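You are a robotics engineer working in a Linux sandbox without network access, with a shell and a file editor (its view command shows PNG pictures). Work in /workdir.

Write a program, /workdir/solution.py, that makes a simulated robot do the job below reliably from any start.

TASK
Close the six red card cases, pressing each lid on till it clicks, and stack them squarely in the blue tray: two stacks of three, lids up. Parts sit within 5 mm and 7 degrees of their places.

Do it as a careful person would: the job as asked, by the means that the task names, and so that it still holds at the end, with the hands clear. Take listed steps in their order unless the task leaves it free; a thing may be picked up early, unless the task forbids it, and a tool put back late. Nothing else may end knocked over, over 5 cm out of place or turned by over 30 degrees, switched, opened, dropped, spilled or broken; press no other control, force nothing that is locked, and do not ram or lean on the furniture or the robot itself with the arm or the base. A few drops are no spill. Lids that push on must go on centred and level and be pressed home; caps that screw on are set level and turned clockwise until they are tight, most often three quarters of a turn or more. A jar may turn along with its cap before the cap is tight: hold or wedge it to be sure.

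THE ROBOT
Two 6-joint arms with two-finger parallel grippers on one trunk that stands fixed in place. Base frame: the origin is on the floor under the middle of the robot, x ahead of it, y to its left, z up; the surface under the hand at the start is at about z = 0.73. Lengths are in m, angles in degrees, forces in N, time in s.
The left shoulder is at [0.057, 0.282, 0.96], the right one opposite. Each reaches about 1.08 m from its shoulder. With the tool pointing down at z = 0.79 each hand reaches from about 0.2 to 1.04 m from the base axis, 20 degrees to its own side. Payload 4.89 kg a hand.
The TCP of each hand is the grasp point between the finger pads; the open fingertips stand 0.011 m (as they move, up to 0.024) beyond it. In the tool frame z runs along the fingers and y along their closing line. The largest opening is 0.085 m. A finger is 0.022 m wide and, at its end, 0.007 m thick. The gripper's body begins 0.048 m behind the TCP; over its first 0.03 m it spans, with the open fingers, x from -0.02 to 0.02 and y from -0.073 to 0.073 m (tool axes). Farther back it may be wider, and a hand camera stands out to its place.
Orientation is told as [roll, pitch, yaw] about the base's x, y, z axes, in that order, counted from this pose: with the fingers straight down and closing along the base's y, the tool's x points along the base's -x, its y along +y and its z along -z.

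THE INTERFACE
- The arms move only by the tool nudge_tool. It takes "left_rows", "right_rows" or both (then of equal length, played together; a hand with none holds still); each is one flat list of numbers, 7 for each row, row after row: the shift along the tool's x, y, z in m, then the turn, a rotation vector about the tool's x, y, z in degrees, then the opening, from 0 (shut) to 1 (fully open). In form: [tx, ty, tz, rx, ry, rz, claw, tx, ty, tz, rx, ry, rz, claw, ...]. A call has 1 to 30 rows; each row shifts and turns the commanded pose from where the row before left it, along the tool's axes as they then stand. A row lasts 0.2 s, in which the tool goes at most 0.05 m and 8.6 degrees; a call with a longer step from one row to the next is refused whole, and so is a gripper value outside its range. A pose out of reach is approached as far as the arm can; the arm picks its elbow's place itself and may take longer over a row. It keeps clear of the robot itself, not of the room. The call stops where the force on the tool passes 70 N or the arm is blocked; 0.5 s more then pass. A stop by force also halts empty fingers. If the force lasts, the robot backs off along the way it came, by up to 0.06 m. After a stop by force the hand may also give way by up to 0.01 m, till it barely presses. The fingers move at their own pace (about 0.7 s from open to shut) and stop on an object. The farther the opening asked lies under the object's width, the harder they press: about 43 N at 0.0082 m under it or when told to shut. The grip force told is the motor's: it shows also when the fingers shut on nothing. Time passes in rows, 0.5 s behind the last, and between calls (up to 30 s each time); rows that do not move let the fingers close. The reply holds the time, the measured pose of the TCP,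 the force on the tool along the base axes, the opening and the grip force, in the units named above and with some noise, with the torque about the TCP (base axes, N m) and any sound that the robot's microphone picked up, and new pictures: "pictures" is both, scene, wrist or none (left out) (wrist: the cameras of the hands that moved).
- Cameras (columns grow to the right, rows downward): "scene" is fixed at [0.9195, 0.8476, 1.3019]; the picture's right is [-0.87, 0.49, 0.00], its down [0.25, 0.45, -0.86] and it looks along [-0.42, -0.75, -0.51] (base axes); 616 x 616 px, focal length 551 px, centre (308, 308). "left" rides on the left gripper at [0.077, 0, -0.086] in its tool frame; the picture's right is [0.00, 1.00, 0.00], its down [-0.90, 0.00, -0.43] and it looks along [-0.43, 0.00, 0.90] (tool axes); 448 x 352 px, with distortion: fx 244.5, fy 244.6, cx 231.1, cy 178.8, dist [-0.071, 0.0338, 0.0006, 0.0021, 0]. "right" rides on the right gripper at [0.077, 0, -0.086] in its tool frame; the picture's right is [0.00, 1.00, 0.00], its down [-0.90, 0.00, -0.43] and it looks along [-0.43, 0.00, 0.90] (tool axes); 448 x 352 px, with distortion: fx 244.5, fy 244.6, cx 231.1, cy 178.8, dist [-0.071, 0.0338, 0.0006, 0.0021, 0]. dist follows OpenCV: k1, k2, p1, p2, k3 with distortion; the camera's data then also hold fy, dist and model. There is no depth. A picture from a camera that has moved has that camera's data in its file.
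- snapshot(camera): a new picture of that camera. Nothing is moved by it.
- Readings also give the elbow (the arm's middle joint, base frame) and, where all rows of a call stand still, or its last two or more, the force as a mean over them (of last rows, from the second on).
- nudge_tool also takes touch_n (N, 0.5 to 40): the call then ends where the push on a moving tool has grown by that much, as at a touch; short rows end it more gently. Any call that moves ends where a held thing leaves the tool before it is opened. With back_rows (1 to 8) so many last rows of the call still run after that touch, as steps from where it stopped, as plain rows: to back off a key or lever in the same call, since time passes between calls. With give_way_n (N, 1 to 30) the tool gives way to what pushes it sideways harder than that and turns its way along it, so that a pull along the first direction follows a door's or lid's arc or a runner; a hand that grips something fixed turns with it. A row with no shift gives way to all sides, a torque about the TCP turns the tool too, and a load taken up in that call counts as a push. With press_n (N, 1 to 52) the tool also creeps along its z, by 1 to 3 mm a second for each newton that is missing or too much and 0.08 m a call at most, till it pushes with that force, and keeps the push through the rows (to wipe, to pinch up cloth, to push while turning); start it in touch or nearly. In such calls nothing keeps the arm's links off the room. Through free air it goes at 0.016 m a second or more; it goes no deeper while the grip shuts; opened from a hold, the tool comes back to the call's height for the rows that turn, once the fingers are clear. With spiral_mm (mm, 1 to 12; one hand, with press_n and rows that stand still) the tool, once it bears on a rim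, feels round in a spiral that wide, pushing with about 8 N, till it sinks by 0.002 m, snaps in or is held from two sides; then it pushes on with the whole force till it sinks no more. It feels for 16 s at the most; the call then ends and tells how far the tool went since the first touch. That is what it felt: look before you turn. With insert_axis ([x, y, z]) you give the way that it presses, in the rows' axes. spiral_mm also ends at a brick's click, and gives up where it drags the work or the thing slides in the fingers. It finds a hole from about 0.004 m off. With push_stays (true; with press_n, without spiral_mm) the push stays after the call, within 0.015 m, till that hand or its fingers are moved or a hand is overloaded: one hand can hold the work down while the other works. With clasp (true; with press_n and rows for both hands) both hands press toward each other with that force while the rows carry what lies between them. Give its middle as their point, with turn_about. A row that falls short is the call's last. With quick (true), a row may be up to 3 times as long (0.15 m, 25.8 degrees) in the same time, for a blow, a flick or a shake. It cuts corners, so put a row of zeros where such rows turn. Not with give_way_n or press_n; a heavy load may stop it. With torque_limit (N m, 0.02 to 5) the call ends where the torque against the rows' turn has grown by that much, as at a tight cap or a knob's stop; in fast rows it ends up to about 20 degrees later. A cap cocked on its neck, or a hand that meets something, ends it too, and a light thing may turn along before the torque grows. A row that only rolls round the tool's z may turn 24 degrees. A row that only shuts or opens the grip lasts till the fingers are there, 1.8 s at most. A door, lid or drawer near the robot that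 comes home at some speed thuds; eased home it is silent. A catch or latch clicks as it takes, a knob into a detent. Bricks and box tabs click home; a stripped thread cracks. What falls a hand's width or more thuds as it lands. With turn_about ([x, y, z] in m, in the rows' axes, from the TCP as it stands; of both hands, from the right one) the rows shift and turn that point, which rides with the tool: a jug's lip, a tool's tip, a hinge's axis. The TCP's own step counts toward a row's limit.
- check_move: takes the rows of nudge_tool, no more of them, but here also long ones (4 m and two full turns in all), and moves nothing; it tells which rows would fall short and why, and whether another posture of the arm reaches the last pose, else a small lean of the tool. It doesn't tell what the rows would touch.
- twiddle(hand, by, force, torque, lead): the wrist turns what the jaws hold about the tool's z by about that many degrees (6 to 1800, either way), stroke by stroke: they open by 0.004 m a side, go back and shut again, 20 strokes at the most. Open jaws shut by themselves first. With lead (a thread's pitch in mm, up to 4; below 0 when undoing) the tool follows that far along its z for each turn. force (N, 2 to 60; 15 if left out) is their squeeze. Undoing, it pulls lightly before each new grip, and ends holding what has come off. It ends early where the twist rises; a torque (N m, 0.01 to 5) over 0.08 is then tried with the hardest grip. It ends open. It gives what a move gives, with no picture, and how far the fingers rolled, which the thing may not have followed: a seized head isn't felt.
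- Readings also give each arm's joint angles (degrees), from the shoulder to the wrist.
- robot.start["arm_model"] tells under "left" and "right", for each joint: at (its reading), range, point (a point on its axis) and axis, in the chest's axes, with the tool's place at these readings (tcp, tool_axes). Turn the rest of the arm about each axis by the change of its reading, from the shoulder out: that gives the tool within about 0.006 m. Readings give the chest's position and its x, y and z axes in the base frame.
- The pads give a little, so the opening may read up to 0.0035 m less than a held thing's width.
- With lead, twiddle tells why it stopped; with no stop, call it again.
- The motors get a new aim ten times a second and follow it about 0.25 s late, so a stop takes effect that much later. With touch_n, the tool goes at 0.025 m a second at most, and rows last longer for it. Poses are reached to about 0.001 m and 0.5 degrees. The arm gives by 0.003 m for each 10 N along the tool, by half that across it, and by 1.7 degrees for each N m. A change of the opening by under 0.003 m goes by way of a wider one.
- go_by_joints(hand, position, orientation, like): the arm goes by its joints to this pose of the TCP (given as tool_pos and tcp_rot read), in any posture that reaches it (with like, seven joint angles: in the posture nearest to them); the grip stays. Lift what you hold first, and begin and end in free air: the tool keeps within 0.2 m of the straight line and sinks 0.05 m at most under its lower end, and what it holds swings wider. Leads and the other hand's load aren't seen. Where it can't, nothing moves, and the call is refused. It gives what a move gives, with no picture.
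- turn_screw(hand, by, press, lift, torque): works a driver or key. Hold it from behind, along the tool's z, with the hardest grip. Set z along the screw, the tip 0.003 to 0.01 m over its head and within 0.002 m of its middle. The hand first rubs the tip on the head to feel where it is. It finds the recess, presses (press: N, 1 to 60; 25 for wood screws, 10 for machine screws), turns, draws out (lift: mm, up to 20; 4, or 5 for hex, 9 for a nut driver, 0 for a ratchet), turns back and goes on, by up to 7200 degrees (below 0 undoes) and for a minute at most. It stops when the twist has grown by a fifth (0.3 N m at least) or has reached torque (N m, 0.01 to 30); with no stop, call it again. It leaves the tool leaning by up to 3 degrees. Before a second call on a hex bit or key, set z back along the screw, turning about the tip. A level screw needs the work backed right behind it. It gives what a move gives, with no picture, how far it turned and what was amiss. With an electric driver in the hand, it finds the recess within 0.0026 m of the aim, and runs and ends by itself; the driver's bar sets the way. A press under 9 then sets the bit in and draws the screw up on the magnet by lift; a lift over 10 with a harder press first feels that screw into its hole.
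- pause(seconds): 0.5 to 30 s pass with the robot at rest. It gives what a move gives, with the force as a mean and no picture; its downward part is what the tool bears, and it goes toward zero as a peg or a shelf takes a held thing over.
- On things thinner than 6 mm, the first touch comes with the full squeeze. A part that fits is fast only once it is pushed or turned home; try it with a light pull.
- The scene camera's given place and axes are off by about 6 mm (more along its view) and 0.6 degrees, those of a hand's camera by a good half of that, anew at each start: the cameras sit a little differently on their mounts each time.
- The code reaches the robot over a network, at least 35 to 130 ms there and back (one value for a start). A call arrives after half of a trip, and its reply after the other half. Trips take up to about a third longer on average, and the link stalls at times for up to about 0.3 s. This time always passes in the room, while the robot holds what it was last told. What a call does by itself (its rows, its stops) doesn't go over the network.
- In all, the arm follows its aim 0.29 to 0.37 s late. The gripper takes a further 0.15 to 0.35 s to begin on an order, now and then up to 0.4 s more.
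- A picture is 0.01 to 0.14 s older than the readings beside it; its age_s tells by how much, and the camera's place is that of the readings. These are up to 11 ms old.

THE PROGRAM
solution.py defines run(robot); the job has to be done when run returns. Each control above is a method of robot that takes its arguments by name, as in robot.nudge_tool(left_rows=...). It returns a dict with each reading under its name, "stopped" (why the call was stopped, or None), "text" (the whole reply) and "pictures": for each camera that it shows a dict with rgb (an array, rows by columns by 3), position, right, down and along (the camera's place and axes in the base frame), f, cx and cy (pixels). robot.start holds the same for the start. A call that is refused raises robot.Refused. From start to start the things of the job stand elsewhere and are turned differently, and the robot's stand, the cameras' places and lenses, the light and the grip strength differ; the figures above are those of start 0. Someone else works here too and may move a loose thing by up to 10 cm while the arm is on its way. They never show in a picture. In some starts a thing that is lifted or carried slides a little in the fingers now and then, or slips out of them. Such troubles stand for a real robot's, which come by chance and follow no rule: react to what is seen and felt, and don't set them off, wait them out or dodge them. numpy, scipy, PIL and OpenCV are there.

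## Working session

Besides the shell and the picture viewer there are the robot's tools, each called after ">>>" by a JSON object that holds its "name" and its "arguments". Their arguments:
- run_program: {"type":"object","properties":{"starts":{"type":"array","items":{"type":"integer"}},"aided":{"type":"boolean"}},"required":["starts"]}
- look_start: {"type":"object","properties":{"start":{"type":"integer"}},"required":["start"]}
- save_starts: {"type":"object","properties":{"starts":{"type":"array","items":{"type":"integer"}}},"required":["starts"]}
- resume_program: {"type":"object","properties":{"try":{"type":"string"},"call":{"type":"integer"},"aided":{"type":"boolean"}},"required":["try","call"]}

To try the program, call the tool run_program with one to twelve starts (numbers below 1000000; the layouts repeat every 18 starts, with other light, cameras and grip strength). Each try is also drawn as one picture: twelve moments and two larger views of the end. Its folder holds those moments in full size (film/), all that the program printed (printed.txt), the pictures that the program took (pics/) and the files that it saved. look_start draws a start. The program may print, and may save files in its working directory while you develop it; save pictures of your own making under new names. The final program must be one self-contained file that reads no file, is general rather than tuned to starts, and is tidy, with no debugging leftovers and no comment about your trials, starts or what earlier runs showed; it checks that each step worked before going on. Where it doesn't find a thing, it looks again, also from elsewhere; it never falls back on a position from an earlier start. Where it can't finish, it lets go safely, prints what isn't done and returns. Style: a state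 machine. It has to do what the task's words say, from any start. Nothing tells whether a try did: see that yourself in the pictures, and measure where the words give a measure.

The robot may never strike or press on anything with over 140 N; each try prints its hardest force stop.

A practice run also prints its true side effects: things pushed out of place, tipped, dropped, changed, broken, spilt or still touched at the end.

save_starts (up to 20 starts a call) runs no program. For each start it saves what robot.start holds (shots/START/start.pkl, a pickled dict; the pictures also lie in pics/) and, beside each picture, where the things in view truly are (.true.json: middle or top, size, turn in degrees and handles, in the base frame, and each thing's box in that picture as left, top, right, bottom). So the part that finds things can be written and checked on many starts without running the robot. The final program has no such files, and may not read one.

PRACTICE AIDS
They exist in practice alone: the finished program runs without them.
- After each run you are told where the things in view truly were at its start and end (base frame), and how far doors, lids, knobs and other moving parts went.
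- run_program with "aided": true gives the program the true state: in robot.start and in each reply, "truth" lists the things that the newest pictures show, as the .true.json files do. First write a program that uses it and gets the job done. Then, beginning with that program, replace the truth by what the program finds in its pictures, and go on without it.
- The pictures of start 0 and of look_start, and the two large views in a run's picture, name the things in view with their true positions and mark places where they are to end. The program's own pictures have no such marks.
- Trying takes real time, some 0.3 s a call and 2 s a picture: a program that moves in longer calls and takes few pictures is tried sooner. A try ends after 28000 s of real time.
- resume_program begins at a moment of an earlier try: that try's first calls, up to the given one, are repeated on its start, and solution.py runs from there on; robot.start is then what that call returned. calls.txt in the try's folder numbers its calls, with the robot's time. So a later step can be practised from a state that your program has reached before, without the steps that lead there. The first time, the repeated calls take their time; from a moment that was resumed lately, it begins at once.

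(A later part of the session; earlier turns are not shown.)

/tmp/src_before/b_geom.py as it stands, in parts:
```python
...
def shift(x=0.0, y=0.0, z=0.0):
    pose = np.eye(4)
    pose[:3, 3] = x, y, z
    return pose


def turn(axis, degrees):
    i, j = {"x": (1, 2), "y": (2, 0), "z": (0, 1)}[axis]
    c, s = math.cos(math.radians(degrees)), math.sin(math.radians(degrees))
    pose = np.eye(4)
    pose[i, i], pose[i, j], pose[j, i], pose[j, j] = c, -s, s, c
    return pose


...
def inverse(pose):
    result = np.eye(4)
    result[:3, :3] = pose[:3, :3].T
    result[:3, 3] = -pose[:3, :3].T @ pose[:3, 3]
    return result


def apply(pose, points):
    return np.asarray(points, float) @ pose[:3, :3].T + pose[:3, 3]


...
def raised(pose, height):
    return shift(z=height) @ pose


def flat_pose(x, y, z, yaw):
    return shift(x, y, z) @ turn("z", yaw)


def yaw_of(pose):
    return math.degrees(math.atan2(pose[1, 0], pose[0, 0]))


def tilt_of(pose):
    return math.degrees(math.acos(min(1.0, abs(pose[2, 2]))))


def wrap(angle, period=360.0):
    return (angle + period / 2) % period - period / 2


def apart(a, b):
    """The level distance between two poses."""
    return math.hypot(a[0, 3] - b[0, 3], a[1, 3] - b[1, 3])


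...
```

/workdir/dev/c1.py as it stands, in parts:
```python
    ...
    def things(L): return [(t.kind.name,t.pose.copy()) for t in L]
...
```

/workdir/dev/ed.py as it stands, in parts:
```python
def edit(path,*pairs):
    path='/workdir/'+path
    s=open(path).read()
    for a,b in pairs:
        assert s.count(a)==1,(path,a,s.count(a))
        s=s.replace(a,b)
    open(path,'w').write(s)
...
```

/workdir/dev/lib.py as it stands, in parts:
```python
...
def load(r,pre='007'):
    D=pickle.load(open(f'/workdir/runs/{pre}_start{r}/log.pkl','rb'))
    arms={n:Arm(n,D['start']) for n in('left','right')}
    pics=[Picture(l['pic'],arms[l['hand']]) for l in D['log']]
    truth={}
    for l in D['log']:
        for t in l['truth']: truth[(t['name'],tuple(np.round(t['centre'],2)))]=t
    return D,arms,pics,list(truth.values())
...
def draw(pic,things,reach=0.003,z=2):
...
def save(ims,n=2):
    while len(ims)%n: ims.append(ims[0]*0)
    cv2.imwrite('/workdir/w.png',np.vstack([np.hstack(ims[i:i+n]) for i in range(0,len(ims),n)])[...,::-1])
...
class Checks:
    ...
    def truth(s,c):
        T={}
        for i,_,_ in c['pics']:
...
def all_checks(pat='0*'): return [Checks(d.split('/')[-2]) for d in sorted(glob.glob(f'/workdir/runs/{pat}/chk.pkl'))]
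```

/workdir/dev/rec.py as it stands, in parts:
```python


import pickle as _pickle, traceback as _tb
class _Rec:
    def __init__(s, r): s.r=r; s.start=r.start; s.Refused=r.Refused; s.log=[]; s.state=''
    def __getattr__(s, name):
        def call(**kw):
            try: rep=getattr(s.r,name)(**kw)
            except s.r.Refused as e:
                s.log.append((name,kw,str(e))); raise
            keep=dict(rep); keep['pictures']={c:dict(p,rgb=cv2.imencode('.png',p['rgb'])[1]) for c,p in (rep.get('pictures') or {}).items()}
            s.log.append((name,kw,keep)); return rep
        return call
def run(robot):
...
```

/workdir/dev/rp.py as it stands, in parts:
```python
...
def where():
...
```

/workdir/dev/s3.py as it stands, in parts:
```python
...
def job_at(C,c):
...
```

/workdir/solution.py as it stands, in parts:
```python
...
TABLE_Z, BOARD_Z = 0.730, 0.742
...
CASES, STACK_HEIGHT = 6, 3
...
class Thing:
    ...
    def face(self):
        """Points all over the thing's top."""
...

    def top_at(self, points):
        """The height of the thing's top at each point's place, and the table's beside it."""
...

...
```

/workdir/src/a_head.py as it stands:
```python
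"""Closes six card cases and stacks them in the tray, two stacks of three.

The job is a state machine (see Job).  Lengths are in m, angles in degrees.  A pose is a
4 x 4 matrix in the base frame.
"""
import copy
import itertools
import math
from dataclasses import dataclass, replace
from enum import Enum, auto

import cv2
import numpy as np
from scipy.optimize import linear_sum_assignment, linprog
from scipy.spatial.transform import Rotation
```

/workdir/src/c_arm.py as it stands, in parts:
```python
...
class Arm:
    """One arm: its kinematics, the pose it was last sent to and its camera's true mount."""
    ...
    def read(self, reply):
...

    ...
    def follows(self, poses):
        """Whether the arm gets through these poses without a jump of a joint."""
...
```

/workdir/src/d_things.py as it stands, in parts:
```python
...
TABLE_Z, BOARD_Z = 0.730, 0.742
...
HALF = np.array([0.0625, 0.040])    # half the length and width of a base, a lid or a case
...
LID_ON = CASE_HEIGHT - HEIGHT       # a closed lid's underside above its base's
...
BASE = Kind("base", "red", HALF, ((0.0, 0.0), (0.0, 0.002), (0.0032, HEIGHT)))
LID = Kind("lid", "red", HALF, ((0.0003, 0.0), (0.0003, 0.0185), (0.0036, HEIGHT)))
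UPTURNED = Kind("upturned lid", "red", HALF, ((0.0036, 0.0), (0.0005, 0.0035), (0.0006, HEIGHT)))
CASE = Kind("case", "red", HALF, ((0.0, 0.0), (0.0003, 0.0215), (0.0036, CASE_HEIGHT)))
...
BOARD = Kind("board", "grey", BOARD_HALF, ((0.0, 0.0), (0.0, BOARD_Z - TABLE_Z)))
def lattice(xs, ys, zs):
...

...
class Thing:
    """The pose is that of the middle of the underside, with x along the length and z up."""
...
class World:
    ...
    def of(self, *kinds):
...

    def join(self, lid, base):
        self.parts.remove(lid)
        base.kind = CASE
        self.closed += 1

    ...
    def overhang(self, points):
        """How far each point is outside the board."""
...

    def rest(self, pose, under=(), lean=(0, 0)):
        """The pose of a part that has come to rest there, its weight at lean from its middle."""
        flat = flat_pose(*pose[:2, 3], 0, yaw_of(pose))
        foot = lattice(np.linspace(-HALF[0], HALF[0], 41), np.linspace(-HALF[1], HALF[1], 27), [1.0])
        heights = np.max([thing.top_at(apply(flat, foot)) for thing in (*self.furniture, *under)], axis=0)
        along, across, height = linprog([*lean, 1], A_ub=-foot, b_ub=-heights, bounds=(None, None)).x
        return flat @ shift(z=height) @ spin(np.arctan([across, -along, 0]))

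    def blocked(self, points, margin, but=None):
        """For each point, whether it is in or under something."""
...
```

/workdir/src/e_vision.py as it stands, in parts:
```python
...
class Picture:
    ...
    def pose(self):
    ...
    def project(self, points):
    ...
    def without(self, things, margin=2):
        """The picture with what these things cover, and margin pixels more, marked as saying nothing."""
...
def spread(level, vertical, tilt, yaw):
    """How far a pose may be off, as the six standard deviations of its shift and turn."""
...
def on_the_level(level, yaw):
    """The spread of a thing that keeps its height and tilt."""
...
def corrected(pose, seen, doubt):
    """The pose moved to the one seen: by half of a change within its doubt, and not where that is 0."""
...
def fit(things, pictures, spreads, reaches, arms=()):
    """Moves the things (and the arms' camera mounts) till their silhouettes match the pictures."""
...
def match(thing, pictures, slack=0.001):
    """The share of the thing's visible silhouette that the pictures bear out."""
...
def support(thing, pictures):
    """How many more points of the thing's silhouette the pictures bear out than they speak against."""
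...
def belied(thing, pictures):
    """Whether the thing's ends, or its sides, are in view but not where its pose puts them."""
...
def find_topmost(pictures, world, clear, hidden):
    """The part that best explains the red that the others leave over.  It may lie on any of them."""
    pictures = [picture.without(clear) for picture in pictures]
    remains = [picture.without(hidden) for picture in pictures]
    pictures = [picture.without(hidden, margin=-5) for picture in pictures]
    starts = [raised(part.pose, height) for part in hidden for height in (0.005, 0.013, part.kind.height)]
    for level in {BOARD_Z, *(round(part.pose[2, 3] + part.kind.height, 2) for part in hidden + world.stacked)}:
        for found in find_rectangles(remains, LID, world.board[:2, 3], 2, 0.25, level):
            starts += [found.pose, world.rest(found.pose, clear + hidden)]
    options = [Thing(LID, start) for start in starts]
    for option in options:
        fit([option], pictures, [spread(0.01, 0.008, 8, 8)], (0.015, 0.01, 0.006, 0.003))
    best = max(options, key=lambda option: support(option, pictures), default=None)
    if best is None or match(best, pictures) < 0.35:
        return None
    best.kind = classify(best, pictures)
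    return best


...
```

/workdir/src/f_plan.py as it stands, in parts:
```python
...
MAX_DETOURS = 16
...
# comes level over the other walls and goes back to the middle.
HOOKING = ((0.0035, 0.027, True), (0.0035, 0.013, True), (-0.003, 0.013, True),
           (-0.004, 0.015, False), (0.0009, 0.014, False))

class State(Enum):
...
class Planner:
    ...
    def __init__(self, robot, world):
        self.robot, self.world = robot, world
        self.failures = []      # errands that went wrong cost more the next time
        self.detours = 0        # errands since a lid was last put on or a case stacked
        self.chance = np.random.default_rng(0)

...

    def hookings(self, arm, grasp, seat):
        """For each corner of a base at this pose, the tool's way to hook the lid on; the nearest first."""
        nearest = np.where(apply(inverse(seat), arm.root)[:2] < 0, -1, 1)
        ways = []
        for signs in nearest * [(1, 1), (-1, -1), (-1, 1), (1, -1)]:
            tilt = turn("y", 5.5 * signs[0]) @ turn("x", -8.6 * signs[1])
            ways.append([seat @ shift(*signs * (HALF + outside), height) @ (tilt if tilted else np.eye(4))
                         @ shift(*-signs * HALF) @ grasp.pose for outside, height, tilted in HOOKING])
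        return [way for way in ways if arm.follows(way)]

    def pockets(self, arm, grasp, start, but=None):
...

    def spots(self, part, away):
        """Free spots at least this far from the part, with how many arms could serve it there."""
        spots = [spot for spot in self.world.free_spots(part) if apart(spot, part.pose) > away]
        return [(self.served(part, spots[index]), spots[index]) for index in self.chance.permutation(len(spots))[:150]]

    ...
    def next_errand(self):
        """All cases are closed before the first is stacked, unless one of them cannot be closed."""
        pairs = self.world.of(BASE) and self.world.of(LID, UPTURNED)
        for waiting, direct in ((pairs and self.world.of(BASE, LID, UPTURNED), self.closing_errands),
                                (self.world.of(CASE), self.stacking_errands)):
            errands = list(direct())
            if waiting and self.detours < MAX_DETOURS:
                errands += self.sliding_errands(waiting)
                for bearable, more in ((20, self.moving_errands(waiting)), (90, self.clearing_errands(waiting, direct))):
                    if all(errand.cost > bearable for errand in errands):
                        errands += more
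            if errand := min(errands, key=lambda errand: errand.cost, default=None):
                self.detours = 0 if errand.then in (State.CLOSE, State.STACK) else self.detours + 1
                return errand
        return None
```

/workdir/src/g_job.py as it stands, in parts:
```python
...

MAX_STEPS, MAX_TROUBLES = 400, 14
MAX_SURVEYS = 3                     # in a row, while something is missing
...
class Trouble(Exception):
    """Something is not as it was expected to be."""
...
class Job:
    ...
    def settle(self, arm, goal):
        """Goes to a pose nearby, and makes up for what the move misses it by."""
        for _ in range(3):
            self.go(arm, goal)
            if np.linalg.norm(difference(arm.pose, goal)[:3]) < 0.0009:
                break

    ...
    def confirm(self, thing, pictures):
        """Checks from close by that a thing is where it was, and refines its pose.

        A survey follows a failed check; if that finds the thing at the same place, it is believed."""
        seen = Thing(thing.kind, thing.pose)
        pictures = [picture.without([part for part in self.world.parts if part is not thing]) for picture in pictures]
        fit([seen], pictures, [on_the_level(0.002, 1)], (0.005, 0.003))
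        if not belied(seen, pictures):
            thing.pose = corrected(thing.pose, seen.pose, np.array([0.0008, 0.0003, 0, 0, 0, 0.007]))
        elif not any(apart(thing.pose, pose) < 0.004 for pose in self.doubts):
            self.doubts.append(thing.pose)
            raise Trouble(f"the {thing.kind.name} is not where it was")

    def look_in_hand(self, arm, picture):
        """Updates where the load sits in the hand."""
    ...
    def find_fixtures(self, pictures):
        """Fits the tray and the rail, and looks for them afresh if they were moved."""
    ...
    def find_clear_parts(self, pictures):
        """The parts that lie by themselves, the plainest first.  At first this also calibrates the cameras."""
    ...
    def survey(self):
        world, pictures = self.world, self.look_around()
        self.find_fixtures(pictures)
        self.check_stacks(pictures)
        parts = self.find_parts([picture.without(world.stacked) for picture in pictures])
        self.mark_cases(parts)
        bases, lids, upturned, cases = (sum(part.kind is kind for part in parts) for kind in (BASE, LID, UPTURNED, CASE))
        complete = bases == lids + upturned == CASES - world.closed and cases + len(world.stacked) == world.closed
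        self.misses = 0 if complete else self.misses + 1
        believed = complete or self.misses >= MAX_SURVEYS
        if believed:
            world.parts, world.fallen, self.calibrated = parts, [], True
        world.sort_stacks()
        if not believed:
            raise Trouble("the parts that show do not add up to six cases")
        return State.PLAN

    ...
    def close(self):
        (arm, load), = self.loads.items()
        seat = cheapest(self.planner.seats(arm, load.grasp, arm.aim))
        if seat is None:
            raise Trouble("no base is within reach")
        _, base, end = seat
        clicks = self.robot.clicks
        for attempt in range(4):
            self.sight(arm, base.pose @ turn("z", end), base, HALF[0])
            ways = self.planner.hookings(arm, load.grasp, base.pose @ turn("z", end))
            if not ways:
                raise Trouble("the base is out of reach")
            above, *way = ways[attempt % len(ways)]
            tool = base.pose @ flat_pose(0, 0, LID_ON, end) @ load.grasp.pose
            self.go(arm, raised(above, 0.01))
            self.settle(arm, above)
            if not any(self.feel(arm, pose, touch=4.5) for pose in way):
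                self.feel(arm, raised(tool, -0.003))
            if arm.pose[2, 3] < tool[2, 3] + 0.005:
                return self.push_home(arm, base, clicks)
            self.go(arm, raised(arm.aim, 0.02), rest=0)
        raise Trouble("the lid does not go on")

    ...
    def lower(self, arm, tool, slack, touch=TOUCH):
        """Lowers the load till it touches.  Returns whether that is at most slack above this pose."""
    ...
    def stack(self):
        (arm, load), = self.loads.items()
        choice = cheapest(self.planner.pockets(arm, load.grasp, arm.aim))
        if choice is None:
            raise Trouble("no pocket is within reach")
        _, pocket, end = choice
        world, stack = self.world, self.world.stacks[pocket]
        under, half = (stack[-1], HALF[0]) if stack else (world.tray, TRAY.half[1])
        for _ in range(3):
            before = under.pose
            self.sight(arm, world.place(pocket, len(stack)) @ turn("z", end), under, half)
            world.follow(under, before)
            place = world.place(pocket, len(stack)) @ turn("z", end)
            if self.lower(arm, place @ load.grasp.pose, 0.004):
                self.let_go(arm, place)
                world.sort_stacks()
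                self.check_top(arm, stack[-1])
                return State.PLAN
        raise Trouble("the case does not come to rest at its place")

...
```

```bash
cd /workdir && ls runs/*/chk.pkl | tr '\n' ' '; cat > dev/p2.py <<'EOF'
# error of the confirmed pose (in the thing's frame) for checks of one kind
exec(open('/workdir/dev/lib.py').read())
np.set_printoptions(precision=1,suppress=True,linewidth=200,floatmode='fixed',sign=' ')
for C in all_checks(sys.argv[1]):
    out=[]
    for c in C.all:
        if c['what']=='confirm' and c['thing'][0]==sys.argv[2] and c['ok'] and c['pics']:
            T=[t for t in C.truth(c) if ('tray' in t['name'])==(sys.argv[2]=='tray')]
            if not T: continue
            P0,P1=c['thing'][1],c['after']['thing'][1]
            t=min(T,key=lambda t:np.linalg.norm(P1[:2,3]-t['centre'][:2]))
            out.append(f"{c['pics'][0][0]}{c['where'].split('/')[1][0]}{((P0[:2,3]-t['centre'][:2])*1000)}>{((P1[:2,3]-t['centre'][:2])*1000)}")
    print(C.run,*out[:int(sys.argv[3])])
EOF
OMP_NUM_THREADS=1 python3 dev/p2.py '01[25]*' tray 7
```

```text
runs/010_start54/chk.pkl runs/010_start55/chk.pkl runs/010_start64/chk.pkl runs/010_start67/chk.pkl runs/012_start72/chk.pkl runs/012_start73/chk.pkl runs/012_start74/chk.pkl runs/012_start75/chk.pkl runs/012_start76/chk.pkl runs/012_start79/chk.pkl runs/015_start77/chk.pkl runs/015_start78/chk.pkl runs/015_start80/chk.pkl runs/015_start83/chk.pkl runs/015_start87/chk.pkl runs/015_start88/chk.pkl 012_start72
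012_start73 392s[ 1.0 -0.4]>[ 1.2 -0.8] 411s[ 1.2 -0.8]>[ 0.7 -0.5]
012_start74 476s[-0.9  0.5]>[-0.7  1.1] 495s[-0.7  1.1]>[-0.2  0.3]
012_start75 300s[ 0.1 -1.4]>[ 0.3 -0.7] 317s[ 0.3 -0.7]>[ 0.4 -0.6]
012_start76 252s[-0.2  1.0]>[ 0.0  0.5] 271s[ 0.0  0.5]>[ 0.2  0.2] 323s[-0.1  0.2]>[ 0.1  0.1]
012_start79 380s[ 0.8  0.3]>[ 0.5 -0.1] 401s[ 0.5 -0.1]>[ 0.3 -0.1]
015_start77 240s[-0.3 -0.8]>[-0.3 -1.0] 248s[-0.3 -1.0]>[-0.3 -1.2] 258s[-0.3 -1.2]>[-0.4 -1.2] 301s[-0.1 -0.3]>[-0.3 -0.2] 310s[-0.3 -0.2]>[-0.4 -0.2] 319s[-0.4 -0.2]>[-0.4 -0.2] 401s[-0.1 -0.5]>[-0.1 -0.9]
015_start78 312s[-0.2 -0.4]>[-0.1 -0.0] 321c[-0.1 -0.0]>[ 0.0  0.3] 330s[ 0.0  0.3]>[ 0.1  0.1] 340c[ 0.1  0.1]>[ 0.2  0.1] 358c[ 0.2  0.1]>[ 0.2  0.1] 379c[-0.2 -0.5]>[-0.5 -0.5] 400c[-0.1 -0.0]>[-0.1 -0.0]
015_start80
015_start83 256s[ 0.0 -0.6]>[-0.0 -0.8] 266c[-0.0 -0.8]>[-0.0 -1.1] 274s[-0.0 -1.1]>[-0.1 -1.0] 284c[-0.1 -1.0]>[-0.0 -1.0] 305c[-0.2 -1.2]>[-0.1 -1.3] 325c[-0.0 -1.5]>[-0.1 -1.5] 345c[-0.1 -1.6]>[-0.1 -1.6]
015_start87
015_start88 314s[ 0.4 -0.4]>[ 0.3 -0.2] 323s[ 0.3 -0.2]>[ 0.2 -0.1] 332s[ 0.2 -0.1]>[ 0.4 -0.1]
```

```bash
cd /workdir && cat > dev/p3.py <<'EOF'
# for every hooking: the lid's true place relative to the base's true start, in the base's frame, at the end of each stage
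exec(open('/workdir/dev/lib.py').read())
np.set_printoptions(precision=1,suppress=True,linewidth=200,floatmode='fixed',sign=' ')
for d in sorted(sum([glob.glob(f'/workdir/runs/{p}/rec.pkl') for p in sys.argv[1:]],[])):
    D=pickle.load(open(d,'rb')); arms={n:Arm(n,D['start']) for n in('left','right')}; rel={}; bases=[]; line=None; tilt={}
    for i,(n,k,rep) in enumerate(D['log']):
        if isinstance(rep,str): continue
        if n=='snapshot':
            a=arms[k['camera']]
            for t in rep.get('truth') or []:
                if t['name']=='red case base' and t['centre'][2]<.76: bases=[b for b in bases if np.linalg.norm(np.array(b['centre'])-t['centre'])>.05]+[t]
                if t['name']=='red case lid' and t['centre'][2]>.785 and np.linalg.norm(t['centre']-a.pose[:3,3])<.04 and a.opening<.083:
                    rel[a.name]=inverse(a.pose)@flat_pose(*t['centre'],t['yaw'])@shift(z=-.011); tilt[a.name]=t['tilt']
            continue
        for a in arms.values(): a.read(rep)
        for h,a in arms.items():
            if a.opening>.083 or a.opening<.07: rel.pop(h,None)
            if h+'_rows' in k and k.get('touch_n')==4.5 and h in rel:
                L=a.pose@rel[h]
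                if line is None:
                    b=min(bases,key=lambda b:np.linalg.norm(L[:2,3]-b['centre'][:2])); B=flat_pose(*b['centre'][:2],BOARD_Z,b['yaw'])
                    B=B@turn('z',180*(B[:3,0]@L[:3,0]<0)); sg=-np.sign((inverse(B)@L)[2,:2]); line=f"{d.split('/')[-2][-2:]} {i} t{tilt[h]} yaw {yaw_of(inverse(B)@L):4.1f}"
                c=apply(inverse(B)@L,[*sg*HALF,0]); line+=f" {np.array([*(c[:2]*sg-HALF),c[2]])*1000}"+('TOUCH' if rep['stopped'] else '')
            elif h+'_rows' in k and line: print(line); line=None
EOF
OMP_NUM_THREADS=1 python3 dev/p3.py '015*' | cut -c1-140
```

```text
77 65 t0 yaw -0.3 [  3.6   3.2  14.7] [-3.2 -3.4 13.0] [-4.0 -4.8 15.7] [  1.1   0.9  14.7]
77 95 t1 yaw -0.1 [  2.7   4.2  13.9] [-3.0 -1.9 12.7] [-5.3 -3.7 15.4] [  1.1   0.8  14.5]
77 126 t1 yaw  0.3 [  4.4   3.7  11.8] [-2.2 -2.2 11.7] [-3.3 -3.2 15.4] [  1.0   0.2  14.8]
77 150 t0 yaw  0.0 [  4.6   2.4  13.5] [-1.8 -3.8 14.7] [-2.1 -3.6 13.9] [  1.8   0.0  15.3]
77 187 t0 yaw  0.4 [  3.9   5.1  14.5] [-2.4 -1.7 13.5] [-4.4 -3.0 15.4] [  0.5   1.8  14.1]
77 224 t0 yaw -0.2 [  3.1   3.4  13.1] [-3.9 -2.2 12.7] [-5.0 -3.7 15.8] [  1.5   0.4  13.4]
78 64 t1 yaw -0.2 [  4.6   3.9  12.9] [-3.2 -3.5 12.8] [-3.4 -2.5 16.4] [-0.1  0.5 13.7]
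78 99 t0 yaw -0.1 [  3.3   3.3  13.4] [-3.7 -2.4 13.0] [-5.2 -3.4 15.5] [-0.1  1.5 14.1]
78 122 t0 yaw  0.0 [  3.7   4.7  13.2] [-4.0 -2.4 13.1] [-3.2 -1.8 15.6] [  0.9   1.9  15.2]
78 145 t0 yaw -0.0 [  5.5   4.3  12.8] [-2.8 -3.3 12.5] [-2.4 -4.7 14.4] [  2.3   0.8  13.4]
78 222 t1 yaw  0.2 [  3.7   2.2  14.9] [-2.4 -3.6 15.0] [-4.4 -4.8 15.6] [ 0.3 -1.5 16.2]
78 294 t0 yaw -1.0 [  5.3   3.6  12.3] [-1.3 -2.4 13.4] [-4.1 -4.4 14.8] [ 3.1 -0.2 13.9]
80 66 t1 yaw -0.1 [  4.4   4.9  12.2] [-2.7 -3.7 11.5] [-2.6 -4.1 13.9] [  3.0   0.7  13.1]
80 90 t0 yaw -0.4 [  3.0   4.1  12.7] [-2.0 -4.3 13.4] [-3.5 -6.0 16.1]TOUCH
80 230 t1 yaw -0.3 [  0.6   3.6  14.0] [-5.2 -4.3 13.3] [-5.0 -4.5 14.9]TOUCH
80 240 t1 yaw -0.1 [  3.0   5.5  15.9] [-1.0 -1.3 13.8] [-4.4 -2.3 16.5] [  0.2   1.8  14.3]
80 263 t0 yaw  0.1 [  4.5   2.8  12.7] [-2.1 -3.6 12.4] [-4.0 -4.1 15.6] [ 0.1 -0.2 14.5]
80 297 t0 yaw  0.1 [  2.7   4.1  13.6] [-3.9 -1.4 12.7] [-5.1 -5.2 16.4] [  0.1   2.1  14.3]
80 388 t0 yaw -0.0 [  2.8   3.4  16.7] [-4.3 -3.5 12.5] [-5.4 -4.0 15.5] [-0.8  0.3 13.8]
80 465 t1 yaw  0.1 [  2.3   3.3  11.9] [-1.8 -4.8 12.1] [-4.6 -4.0 13.9] [ 0.8 -1.0 13.6]
83 56 t0 yaw -0.1 [  4.0   4.6  12.1] [-2.5 -3.0 13.1] [-3.1 -3.5 14.9] [  1.2   0.5  13.4]
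83 78 t0 yaw  0.9 [  6.2   1.2  14.8] [ 2.8 -2.5 14.2]TOUCH
83 87 t2 yaw  0.1 [  1.6   6.7  13.4] [-4.7 -0.8 14.6] [-5.4 -2.9 16.0] [-0.2  2.3 15.4]
83 108 t0 yaw -0.1 [  5.3   3.7  15.4] [-2.2 -3.3 15.2] [-3.1 -3.9 15.7] [  0.9   0.6  15.0]
83 142 t1 yaw -0.0 [  3.1   3.8  13.5] [-3.3 -4.1 12.1] [-3.7 -3.2 13.8] [ 0.2 -0.4 15.0]
83 176 t7 yaw -2.7 [-0.6  6.2 13.6] [-6.4 -0.9 14.3] [-7.3 -1.9 16.0] [-3.8  2.5 14.8]
83 241 t2 yaw  0.1 [  4.5   3.9  16.5] [-0.9 -3.8 15.3] [-2.3 -3.8 17.2] [ 1.1 -0.5 16.0]
87 69 t4 yaw  0.5 [  1.6   3.5  13.5] [-4.2 -3.9 13.0] [-5.0 -3.8 15.1] [-0.2  0.3 15.1]
87 132 t1 yaw  0.0 [  2.9   1.9  13.1] [-3.6 -1.2 12.6] [-3.3 -3.8 13.8] [  0.7   2.3  12.2]
87 165 t0 yaw -0.4 [  2.4   6.1  13.4] [-2.6 -0.4 13.2] [-4.7 -2.3 15.1] [  1.9   2.2  15.6]
87 186 t0 yaw -1.0 [  2.9   5.9  12.9] [-3.4 -0.4 13.9] [-3.0 -1.3 16.9]TOUCH
87 196 t1 yaw -0.2 [  2.8   1.7  15.1] [-3.7 -5.2 15.8] [-5.3 -6.3 16.6] [-1.5 -1.8 16.4]
87 258 t0 yaw -0.4 [  2.8   0.8  13.7] [-3.0 -4.5 12.4] [-3.6 -4.3 15.2] [ 0.6 -0.5 13.6]
87 302 t0 yaw -0.6 [  3.1   6.1  14.2] [-2.6 -1.1 12.8] [-4.1 -1.5 16.9] [  1.2   3.3  14.6]
88 72 t0 yaw -0.3 [  3.0   2.6  14.4] [-1.6 -3.4 13.3] [-4.3 -4.6 15.4] [  2.3   0.6  14.7]
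88 105 t0 yaw -0.1 [  2.4   4.2  14.2] [-3.3 -2.6 14.9] [-4.3 -2.8 15.4] [  0.4   2.0  13.3]
88 130 t0 yaw  0.4 [  4.6   5.2  12.2] [-2.2 -2.3 14.6] [-4.0 -4.7 14.5] [  1.5   1.0  15.3]
88 166 t1 yaw  0.3 [  3.5   4.6  15.0] [-3.4 -1.7 13.9] [-3.4 -3.6 15.9]TOUCH
88 216 t0 yaw  0.1 [  5.2   3.6  13.6] [-1.2 -0.7 14.3] [-2.1 -3.7 16.0] [ 1.3 -0.1 13.6]
88 247 t0 yaw -0.3 [  3.3   3.5  14.5] [-2.9 -2.3 13.7] [-2.6 -3.1 16.3] [  2.8   0.1  14.3]
88 286 t0 yaw  0.0 [  1.6   3.6  12.1] [-4.0 -2.9 12.4] [-3.7 -3.8 12.9]TOUCH
88 298 t1 yaw -0.9 [  2.5   1.9  14.0] [-3.5 -3.1 14.1] [-5.4 -5.6 16.0] [ 0.6 -1.4 14.5]
```

```bash
cd /workdir && cat > dev/p4.py <<'EOF'
# options of lay() for parts near an edge in first surveys
exec(open('/workdir/dev/s3.py').read().split("if __name__")[0])
def lay(part, pictures, world):
    options = []
    for lean in ((0, 0), (-0.007, 0), (0.007, 0), (0, -0.007), (0, 0.007)):
        start = world.rest(part.pose, lean=lean)
        if not any(np.allclose(start, other, atol=0.01) for other, _ in options):
            option = Thing(part.kind, start)
            for reach in (0.008, 0.005, 0.003):
                fit([option], pictures, [on_the_level(0.008, 6)], [reach])
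                option.pose = world.rest(option.pose, lean=lean)
            options.append((start, option))
    t=min(TR,key=lambda t:np.linalg.norm(part.pose[:2,3]-t['centre'][:2]))
    if len(options)>1 or abs(wrap(t['tilt'],180))>1 or not options[0][1].lies_flat:
        print('  ',part.kind.name,t['centre'],'tilt',t['tilt'],f'over {world.overhang(np.array(t["centre"]))*1000:.1f} free tilt {tilt_of(part.pose):.1f} z {apply(part.pose,[0,0,.011])[2]*1000:.1f}',*[f'| {tilt_of(o.pose):.1f} m {match(o,pictures):.2f} s {support(o,pictures):.0f} e {(apply(o.pose,[0,0,.011])-t["centre"])*1000}' for _,o in options])
    part.pose = max((option for _, option in options),key=lambda option: match(option, pictures) + 0.05 * option.lies_flat).pose
for C in all_checks(sys.argv[1]):
    c=[c for c in C.all if c['what']=='find_fixtures'][0]; TR=[t for t in C.truth(c) if t['name'].startswith('red')]
    job,pics=job_at(C,c); print(C.run); job.find_fixtures(pics); job.find_clear_parts(pics)
EOF
OMP_NUM_THREADS=1 python3 dev/p4.py '01*'
```

```text
010_start54
   lid [0.588, 0.44, 0.753] tilt 0 over -4.7 free tilt 1.5 z 753.2 | 0.0 m 0.91 s 446 e [-0.4  0.3  0.0] | 10.4 m 0.58 s 83 e [-0.4  1.0  0.8]
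010_start55
   base [0.779, -0.344, 0.752] tilt 9 over 9.9 free tilt 10.4 z 751.9 | 9.2 m 0.92 s 579 e [ 2.6  0.4 -0.4]
010_start64
   lid [0.594, -0.178, 0.753] tilt 0 over -6.5 free tilt 0.8 z 752.4 | 0.0 m 0.87 s 583 e [-0.3  1.1  0.0] | 0.0 m 0.52 s 27 e [ 4.5  1.2  0.0]
010_start67
012_start72
   lid [0.588, 0.44, 0.753] tilt 0 over -4.3 free tilt 0.5 z 753.0 | 0.0 m 0.90 s 408 e [-0.3  0.1  0.0] | 10.4 m 0.57 s 69 e [-1.0  0.5  0.9]
012_start73
   base [0.779, -0.344, 0.752] tilt 9 over 8.6 free tilt 11.1 z 751.2 | 9.1 m 0.89 s 537 e [ 2.2 -1.4 -0.5]
012_start74
   lid [0.604, 0.492, 0.75] tilt 7 over -4.6 free tilt 7.4 z 749.8 | 0.0 m 0.63 s 130 e [ 0.3  0.6  3.0] | 11.4 m 0.55 s 48 e [ 0.4  1.3  3.9]
   base [0.62, -0.389, 0.753] tilt 10 over 5.6 free tilt 9.6 z 751.7 | 9.5 m 0.98 s 463 e [-0.1  1.7 -0.6] | 0.0 m 0.72 s 211 e [-0.4  3.4  0.0]
012_start75
   lid [0.536, 0.554, 0.752] tilt 9 over 9.4 free tilt 9.9 z 752.3 | 8.4 m 0.91 s 387 e [ 0.3 -0.1 -0.3]
012_start76
012_start79
015_start77
   lid [0.686, 0.449, 0.752] tilt 9 over 5.1 free tilt 9.8 z 752.7 | 8.9 m 0.87 s 460 e [-0.0  0.4  0.3] | 0.0 m 0.53 s 33 e [ 0.4 -0.5  1.0]
015_start78
015_start80
   lid [0.951, 0.431, 0.75] tilt 9 over -18.0 free tilt 0.0 z 753.0 | 0.0 m 0.59 s 149 e [ 0.1  0.3  3.0]
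   base [0.342, -0.189, 0.752] tilt 9 over 7.0 free tilt 6.8 z 749.3 | 9.0 m 0.91 s 209 e [ 1.0 -0.7  0.0] | 0.0 m 0.84 s 174 e [ 1.8  0.3  1.0]
015_start83
   lid [0.948, 0.356, 0.752] tilt 9 over -22.0 free tilt 0.0 z 753.1 | 0.0 m 0.57 s 107 e [ 1.1  1.8  1.0]
015_start87
   base [0.677, -0.35, 0.751] tilt 8 over 15.8 free tilt 9.8 z 749.9 | 7.7 m 0.95 s 388 e [-1.6 -0.6 -0.1]
   lid [0.659, 0.563, 0.749] tilt 6 over 17.1 free tilt 6.0 z 748.5 | 7.8 m 0.85 s 267 e [ 1.2  1.3  1.5] | 7.8 m 0.87 s 277 e [ 1.2  1.3  1.5]
015_start88
```

```bash
cd /workdir && cat > /tmp/q.py <<'EOF'
exec(open('/workdir/dev/s3.py').read().split("if __name__")[0])
ims=[]
for C in all_checks('01[25]*'):
    c=[c for c in C.all if c['what']=='find_fixtures'][0]
    job,pics=job_at(C,c); job.find_fixtures(pics)
    b=[t for i,_,_ in c['pics'] for t in C.D['log'][i][2]['truth'] if 'board' in t['name']][0]
    B=flat_pose(*b['centre'][:2],BOARD_Z,b['yaw']); e=inverse(B)@job.world.board
    print(C.run,b['centre'],b['yaw'],b.get('size'),e[:2,3]*1000,round(yaw_of(e),2))
    for run,xy in (('015_start80',(.951,.431)),('015_start83',(.948,.356)),('012_start74',(.604,.492))):
        if C.run==run:
            print('   local',apply(inverse(B),[*xy,.75])*1000)
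            best=sorted(pics,key=lambda p:np.linalg.norm(p.project(np.array([[*xy,.75]]))[0]-[224,120]))[:1]
            ims+=[draw(p,[job.world.rail,Thing(BOARD,raised(job.world.board,-.012))],z=1.5) if 0 else draw(p,[job.world.rail],z=1.5) for p in best]
save(ims,2)
EOF
OMP_NUM_THREADS=1 python3 /tmp/q.py
```

```text
012_start72 [0.708, 0.005, 0.748] -90.0 [0.88, 0.34, 0.036] [ 0.3 -0.1] -0.03
012_start73 [0.658, 0.105, 0.748] -90.0 [0.88, 0.34, 0.036] [ 0.3  0.6] 0.05
012_start74 [0.758, 0.055, 0.748] -90.0 [0.88, 0.34, 0.036] [-1.9 -0.3] -0.05
   local [-437.0 -154.0    8.0]
012_start75 [0.658, 0.105, 0.748] -90.0 [0.88, 0.34, 0.036] [ 0.8 -0.2] -0.06
012_start76 [0.708, 0.055, 0.748] -90.0 [0.88, 0.34, 0.036] [-0.7 -0.6] -0.1
012_start79 [0.708, 0.005, 0.748] -90.0 [0.88, 0.34, 0.036] [-0.5  0.7] 0.07
015_start77 [0.808, 0.005, 0.748] -90.0 [0.88, 0.34, 0.036] [ 0.8 -0.8] 0.01
015_start78 [0.858, 0.055, 0.748] -90.0 [0.88, 0.34, 0.036] [-0.4 -0.6] -0.11
015_start80 [0.752, 0.033, 0.748] -135.0 [0.88, 0.34, 0.036] [-0.9  0.4] 0.04
   local [-422.1 -140.7    8.0]
015_start83 [0.752, -0.038, 0.748] -135.0 [0.88, 0.34, 0.036] [ 0.2  0.1] 0.05
   local [-417.2 -140.0    8.0]
015_start87 [0.808, 0.105, 0.748] -90.0 [0.88, 0.34, 0.036] [-0.5 -0.2] -0.13
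015_start88 [0.858, 0.005, 0.748] -90.0 [0.88, 0.34, 0.036] [-0.4 -0.2] -0.18
```

View /workdir/w.png

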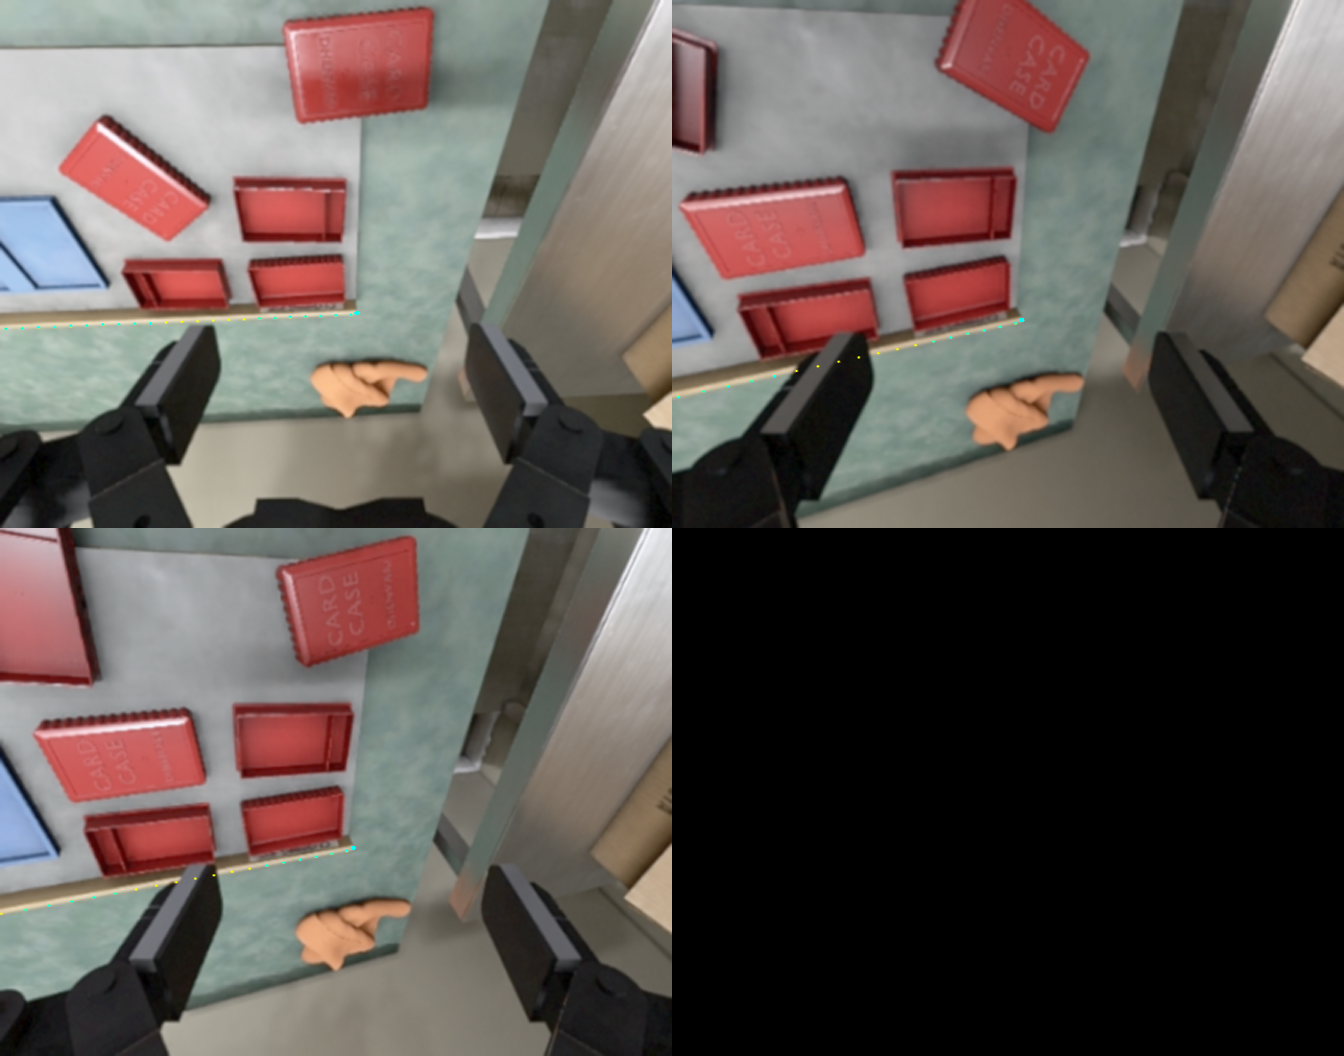

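```bash
cd /workdir && cat dev/ed.py && cat > /tmp/e.py <<'EOF'
exec(open('/workdir/dev/ed.py').read())
edit('src/d_things.py',
('''    def rest(self, pose, under=(), lean=(0, 0)):
        """The pose of a part that has come to rest there, its weight at lean from its middle."""
        flat = flat_pose(*pose[:2, 3], 0, yaw_of(pose))
        foot = lattice(np.linspace(-HALF[0], HALF[0], 41), np.linspace(-HALF[1], HALF[1], 27), [1.0])
''','''    def rest(self, part, under=(), lean=(0, 0)):
        """The pose in which a part comes to rest where it is, its weight at lean from its middle."""
        flat = flat_pose(*part.pose[:2, 3], 0, yaw_of(part.pose))
        foot = lattice(np.linspace(-HALF[0], HALF[0], 41), np.linspace(-HALF[1], HALF[1], 27), [1.0])
        if part.kind is LID:
            foot = foot[np.any(np.abs(foot[:, :2]) > HALF - 0.001, axis=1)]     # it stands on its rim
'''),
('''    def join(self, lid, base):''','''    def centre_bases(self):
        """A base that a lid lies on low and level is inside that lid, wherever it was last seen."""
        for base, lid in itertools.product(self.of(BASE), self.of(LID)):
            if (apart(base.pose, lid.pose) < 0.03 and tilt_of(lid.pose) < 3
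                    and lid.pose[2, 3] < base.pose[2, 3] + 0.011):
                base.pose = flat_pose(*lid.pose[:2, 3], base.pose[2, 3], yaw_of(lid.pose))
                lid.pose = raised(base.pose, LID_ON + 0.002)

    def join(self, lid, base):'''))
edit('src/e_vision.py',
('''        start = world.rest(part.pose, lean=lean)
''','''        start = world.rest(part, lean=lean)
'''),
('''                option.pose = world.rest(option.pose, lean=lean)
            options.append((start, option))
    part.pose = max((option for _, option in options),
                    key=lambda option: match(option, pictures) + 0.05 * option.lies_flat).pose
''','''                option.pose = world.rest(option, lean=lean)
            options.append((start, option))
    best = max((option for _, option in options), key=lambda option: match(option, pictures) + 0.05 * option.lies_flat)
    part.pose, score = best.pose, match(best, pictures)
    if score < 0.75:
        fit([best], pictures, [spread(0.01, 0.006, 5, 6)], (0.008, 0.005, 0.003))
        if match(best, pictures) > score + 0.15:
            part.pose = best.pose
'''),
('world.rest(found.pose, clear + hidden)','world.rest(found, clear + hidden)'))
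edit('src/f_plan.py',
('''(-0.003, 0.013, True),
           (-0.004, 0.015, False)''','''(-0.0022, 0.013, True),
           (-0.0052, 0.015, False)'''),
('''        """For each corner of a base at this pose, the tool's way to hook the lid on; the nearest first."""
        nearest = np.where(apply(inverse(seat), arm.root)[:2] < 0, -1, 1)
        ways = []''','''        """For each corner of the base, the tool's way to hook the lid on; the freest and nearest first."""
        seat = base.pose @ turn("z", end)
        nearest = np.where(apply(inverse(seat), arm.root)[:2] < 0, -1, 1)
        ways = []'''),
('def hookings(self, arm, grasp, seat):','def hookings(self, arm, grasp, base, end):'),
('''        return [way for way in ways if arm.follows(way)]
''','''        return sorted(filter(arm.follows, ways), key=lambda way: any(
            self.world.blocked(apply(tool, grasp.points), 0.001, base).any() for tool in way))
'''),
('''        self.detours = 0        # errands since a lid was last put on or a case stacked
''','''        self.detours = Counter()    # errands that only made room, for each stage of the job
'''),
('''        self.failures = []      # errands''','''        self.failures = []          # errands'''),
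('''        for waiting, direct in ((pairs and self.world.of(BASE, LID, UPTURNED), self.closing_errands),
                                (self.world.of(CASE), self.stacking_errands)):
            errands = list(direct())
            if waiting and self.detours < MAX_DETOURS:''','''        for waiting, direct, progress in (
                (pairs and self.world.of(BASE, LID, UPTURNED), self.closing_errands, self.world.closed),
                (self.world.of(CASE), self.stacking_errands, len(self.world.stacked))):
            errands = list(direct())
            if waiting and self.detours[direct, progress] < MAX_DETOURS:'''),
('''                self.detours = 0 if errand.then in (State.CLOSE, State.STACK) else self.detours + 1
''','''                self.detours[direct, progress] += errand.then in (State.SLIDE, State.MOVE)
'''),
('''    def spots(self, part, away):''','''    def spots(self, part, away, count=150):'''),
('''permutation(len(spots))[:150]]''','''permutation(len(spots))[:count]]'''))
edit('src/a_head.py',('import math\n','import math\nfrom collections import Counter\n'))
edit('src/g_job.py',
('''        seen = Thing(thing.kind, thing.pose)
        pictures = [picture.without([part for part in self.world.parts if part is not thing]) for picture in pictures]
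        fit([seen], pictures, [on_the_level(0.002, 1)], (0.005, 0.003))
        if not belied(seen, pictures):
            thing.pose = corrected(thing.pose, seen.pose, np.array([0.0008, 0.0003, 0, 0, 0, 0.007]))
        elif not any(apart(thing.pose, pose) < 0.004 for pose in self.doubts):
''','''        pictures = [picture.without([part for part in self.world.parts if part is not thing]) for picture in pictures]
        for level, yaw, reaches in ((0.002, 1, (0.005, 0.003)), (0.005, 2, (0.011, 0.006, 0.003))):
            seen = Thing(thing.kind, thing.pose)
            fit([seen], pictures, [on_the_level(level, yaw)], reaches)
            if not belied(seen, pictures):
                thing.pose = corrected(thing.pose, seen.pose, np.array([0.0008, 0.0003, 0, 0, 0, 0.007]))
                return
        if not any(apart(thing.pose, pose) < 0.004 for pose in self.doubts):
'''),
('''            world.parts, world.fallen, self.calibrated = parts, [], True
''','''            world.parts, world.fallen, self.calibrated = parts, [], True
            world.centre_bases()
'''),
('''hookings(arm, load.grasp, base.pose @ turn("z", end))''','''hookings(arm, load.grasp, base, end)'''),
('''        for _ in range(3):
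            before = under.pose''','''        for along in (0, 0) if stack else (0, 0, 0.0015, -0.0015, 0.003, -0.003):
            before = under.pose'''),
('''            if self.lower(arm, place @ load.grasp.pose, 0.004):''','''            if self.lower(arm, place @ shift(along) @ load.grasp.pose, 0.004):'''))
EOF
python3 /tmp/e.py; sed -i 's/world.rest(part.pose, lean/world.rest(part, lean/; s/world.rest(option.pose, lean/world.rest(option, lean/' dev/p4.py; OMP_NUM_THREADS=1 python3 dev/p4.py '015_start8*'; OMP_NUM_THREADS=1 python3 dev/p4.py '012_start74'; OMP_NUM_THREADS=1 python3 dev/s3.py 015_start87 88
```

```text
def edit(path,*pairs):
    path='/workdir/'+path
    s=open(path).read()
    for a,b in pairs:
        assert s.count(a)==1,(path,a,s.count(a))
        s=s.replace(a,b)
    open(path,'w').write(s)
def between(path,a,b):
    s=open('/workdir/'+path).read(); i=s.index(a); return s[i:s.index(b,i)]
015_start80
   lid [0.951, 0.431, 0.75] tilt 9 over -18.0 free tilt 0.0 z 753.0 | 8.3 m 0.97 s 777 e [ 0.5  0.7 -0.4]
   base [0.342, -0.189, 0.752] tilt 9 over 7.0 free tilt 6.8 z 749.3 | 9.0 m 0.91 s 209 e [ 1.0 -0.7  0.0] | 0.0 m 0.84 s 174 e [ 1.8  0.3  1.0]
015_start83
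   lid [0.948, 0.356, 0.752] tilt 9 over -22.0 free tilt 0.0 z 753.1 | 8.1 m 0.87 s 589 e [ 0.3  0.6 -0.6]
015_start87
   base [0.677, -0.35, 0.751] tilt 8 over 15.8 free tilt 9.8 z 749.9 | 7.7 m 0.95 s 388 e [-1.6 -0.6 -0.1]
   lid [0.659, 0.563, 0.749] tilt 6 over 17.1 free tilt 6.0 z 748.5 | 5.9 m 0.94 s 339 e [ 0.0  1.3 -0.4]
015_start88
012_start74
   lid [0.604, 0.492, 0.75] tilt 7 over -4.6 free tilt 7.4 z 749.8 | 6.8 m 0.93 s 414 e [ 0.2  0.6 -0.5]
   base [0.62, -0.389, 0.753] tilt 10 over 5.6 free tilt 9.6 z 751.7 | 9.5 m 0.98 s 463 e [-0.1  1.7 -0.6] | 0.0 m 0.72 s 211 e [-0.4  3.4  0.0]
015_start87 88 ok bbbbbblllluu [0, 0] 13s  
```

```bash
cd /workdir && cat > dev/drop.py <<'EOF'


class Job(Job):
    """Practice only: lets go of some loads on the way, mostly over other things."""
    drops = 0
    def play(self, paths, **options):
        if not hasattr(self, 'luck'):
            self.luck = np.random.default_rng(int(1e4 * sum(abs(v) for v in self.link.start['left_force'] + self.link.start['right_force'] + self.link.start['left_tool_pos'])))
        if len(paths) == 1 and len(self.loads) == 1 and 'touch_n' not in options and self.errand is not None:
            (arm, path), = paths.items()
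            stage = self.world.closed == CASES
            if arm in self.loads and path and len(path) >= 4 and apart(path[0], path[-1]) > 0.05 and self.drops < (5 if stage else 3):
                load = self.loads[arm]; w = self.world
                over = [i for i, pose in enumerate(path) if tilt_of(pose @ inverse(load.grasp.pose)) < 20 and any(
                    np.mean(t.top_at(Thing(LID, pose @ inverse(load.grasp.pose)).face()) > TABLE_Z) > 0.2 for t in w.parts + w.stacked + [w.tray])]
                if over and self.luck.random() < 0.3:
                    self.drops += 1
                    super().play({arm: path[:self.luck.choice(over) + 1]})
                    print('practice drop', load.part.kind.name, np.round(load.part.pose[:3, 3], 3))
                    arm.claw = 1.0; self.robot.play({arm: [arm.aim]}, rest=3)
                    arm.claw = 0.0; self.robot.play({arm: [raised(arm.aim, 0.03)]}, rest=5)
                    self.world.fallen.append(self.loads.pop(arm).part)
                    raise Trouble('dropped')
        return super().play(paths, **options)
EOF
python3 - <<'EOF'
s=open('/workdir/dev/rec.py').read()
s=s.replace("        def call(**kw):\n","        def call(**kw):\n            if len(s.log)>1000 or _time.time()-s.t0>2700: raise RuntimeError('practice limit')\n")
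s=s.replace("s.state=''","s.t0=_time.time()").replace("import pickle as _pickle, traceback as _tb","import pickle as _pickle, traceback as _tb, time as _time")
open('/workdir/dev/rec.py','w').write(s)
EOF
cat > dev/build.sh <<'EOF'
cd /workdir; cat src/*.py > solution.py; if [ "$2" = drop ]; then cat dev/drop.py >> solution.py; fi; if [ "$1" = rec ]; then cat dev/rec.py >> solution.py; fi; python3 -m py_compile solution.py; rm -rf __pycache__; wc -l solution.py
EOF
sed -i 's/^MAX_STEPS, MAX_TROUBLES = 400, 14/MAX_STEPS, MAX_TROUBLES = 400, 20/' src/g_job.py; sh dev/build.sh rec drop; export OMP_NUM_THREADS=1; (timeout 560 python3 dev/fake.py 5 15 > /tmp/f1.txt 2>&1 &  timeout 560 python3 dev/fake.py 8 16 2 > /tmp/f2.txt 2>&1; wait); cat /tmp/f1.txt /tmp/f2.txt
```

```text
1779 solution.py
Done: six closed cases stand in the tray, in two stacks of three.
5 OK 579s calls 269 pics 84 cpu 79 Drb Drl Dlu Dlb Cl Hl32 Hr32 Cr Mrb Cr Mlb Cr Sr Sl Sr Sl Sr Sr15 []
Done: six closed cases stand in the tray, in two stacks of three.
15 OK 603s calls 281 pics 85 cpu 111 Dlb Dlu Dlb Drb Cl Hl32 Hr32 Cr Mrb Cl Mlb Mlc Drl4 Cr Sr15 Sl Sl Sl Sl Sr28 []
Done: six closed cases stand in the tray, in two stacks of three.
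8 OK 683s calls 318 pics 85 cpu 165 Dlb Drb Hr32 Cr Cl Mlb Mll15 Cl Mlb15 Mlu45w Hl32 Mlb25w Mlb Mlc Drl Cr Sr Sr Sl Sr Sr Sl []
Done: six closed cases stand in the tray, in two stacks of three.
16 OK 582s calls 270 pics 82 cpu 76 Drb Dlu Hr32 Drb Cr Cl Cr Mlu Hl32 Mlbw Cl Sl15 Sr15 Sl15 Sr15 Sr15 Sl15 []
Done: six closed cases stand in the tray, in two stacks of three.
2 OK 566s calls 265 pics 85 cpu 73 Dlb Dlu Drb Drl Drb Cl Hl32 Hr32 Cr Cl Mrb Cl Sl Sl Sr Sr15 Sl Sr []
```

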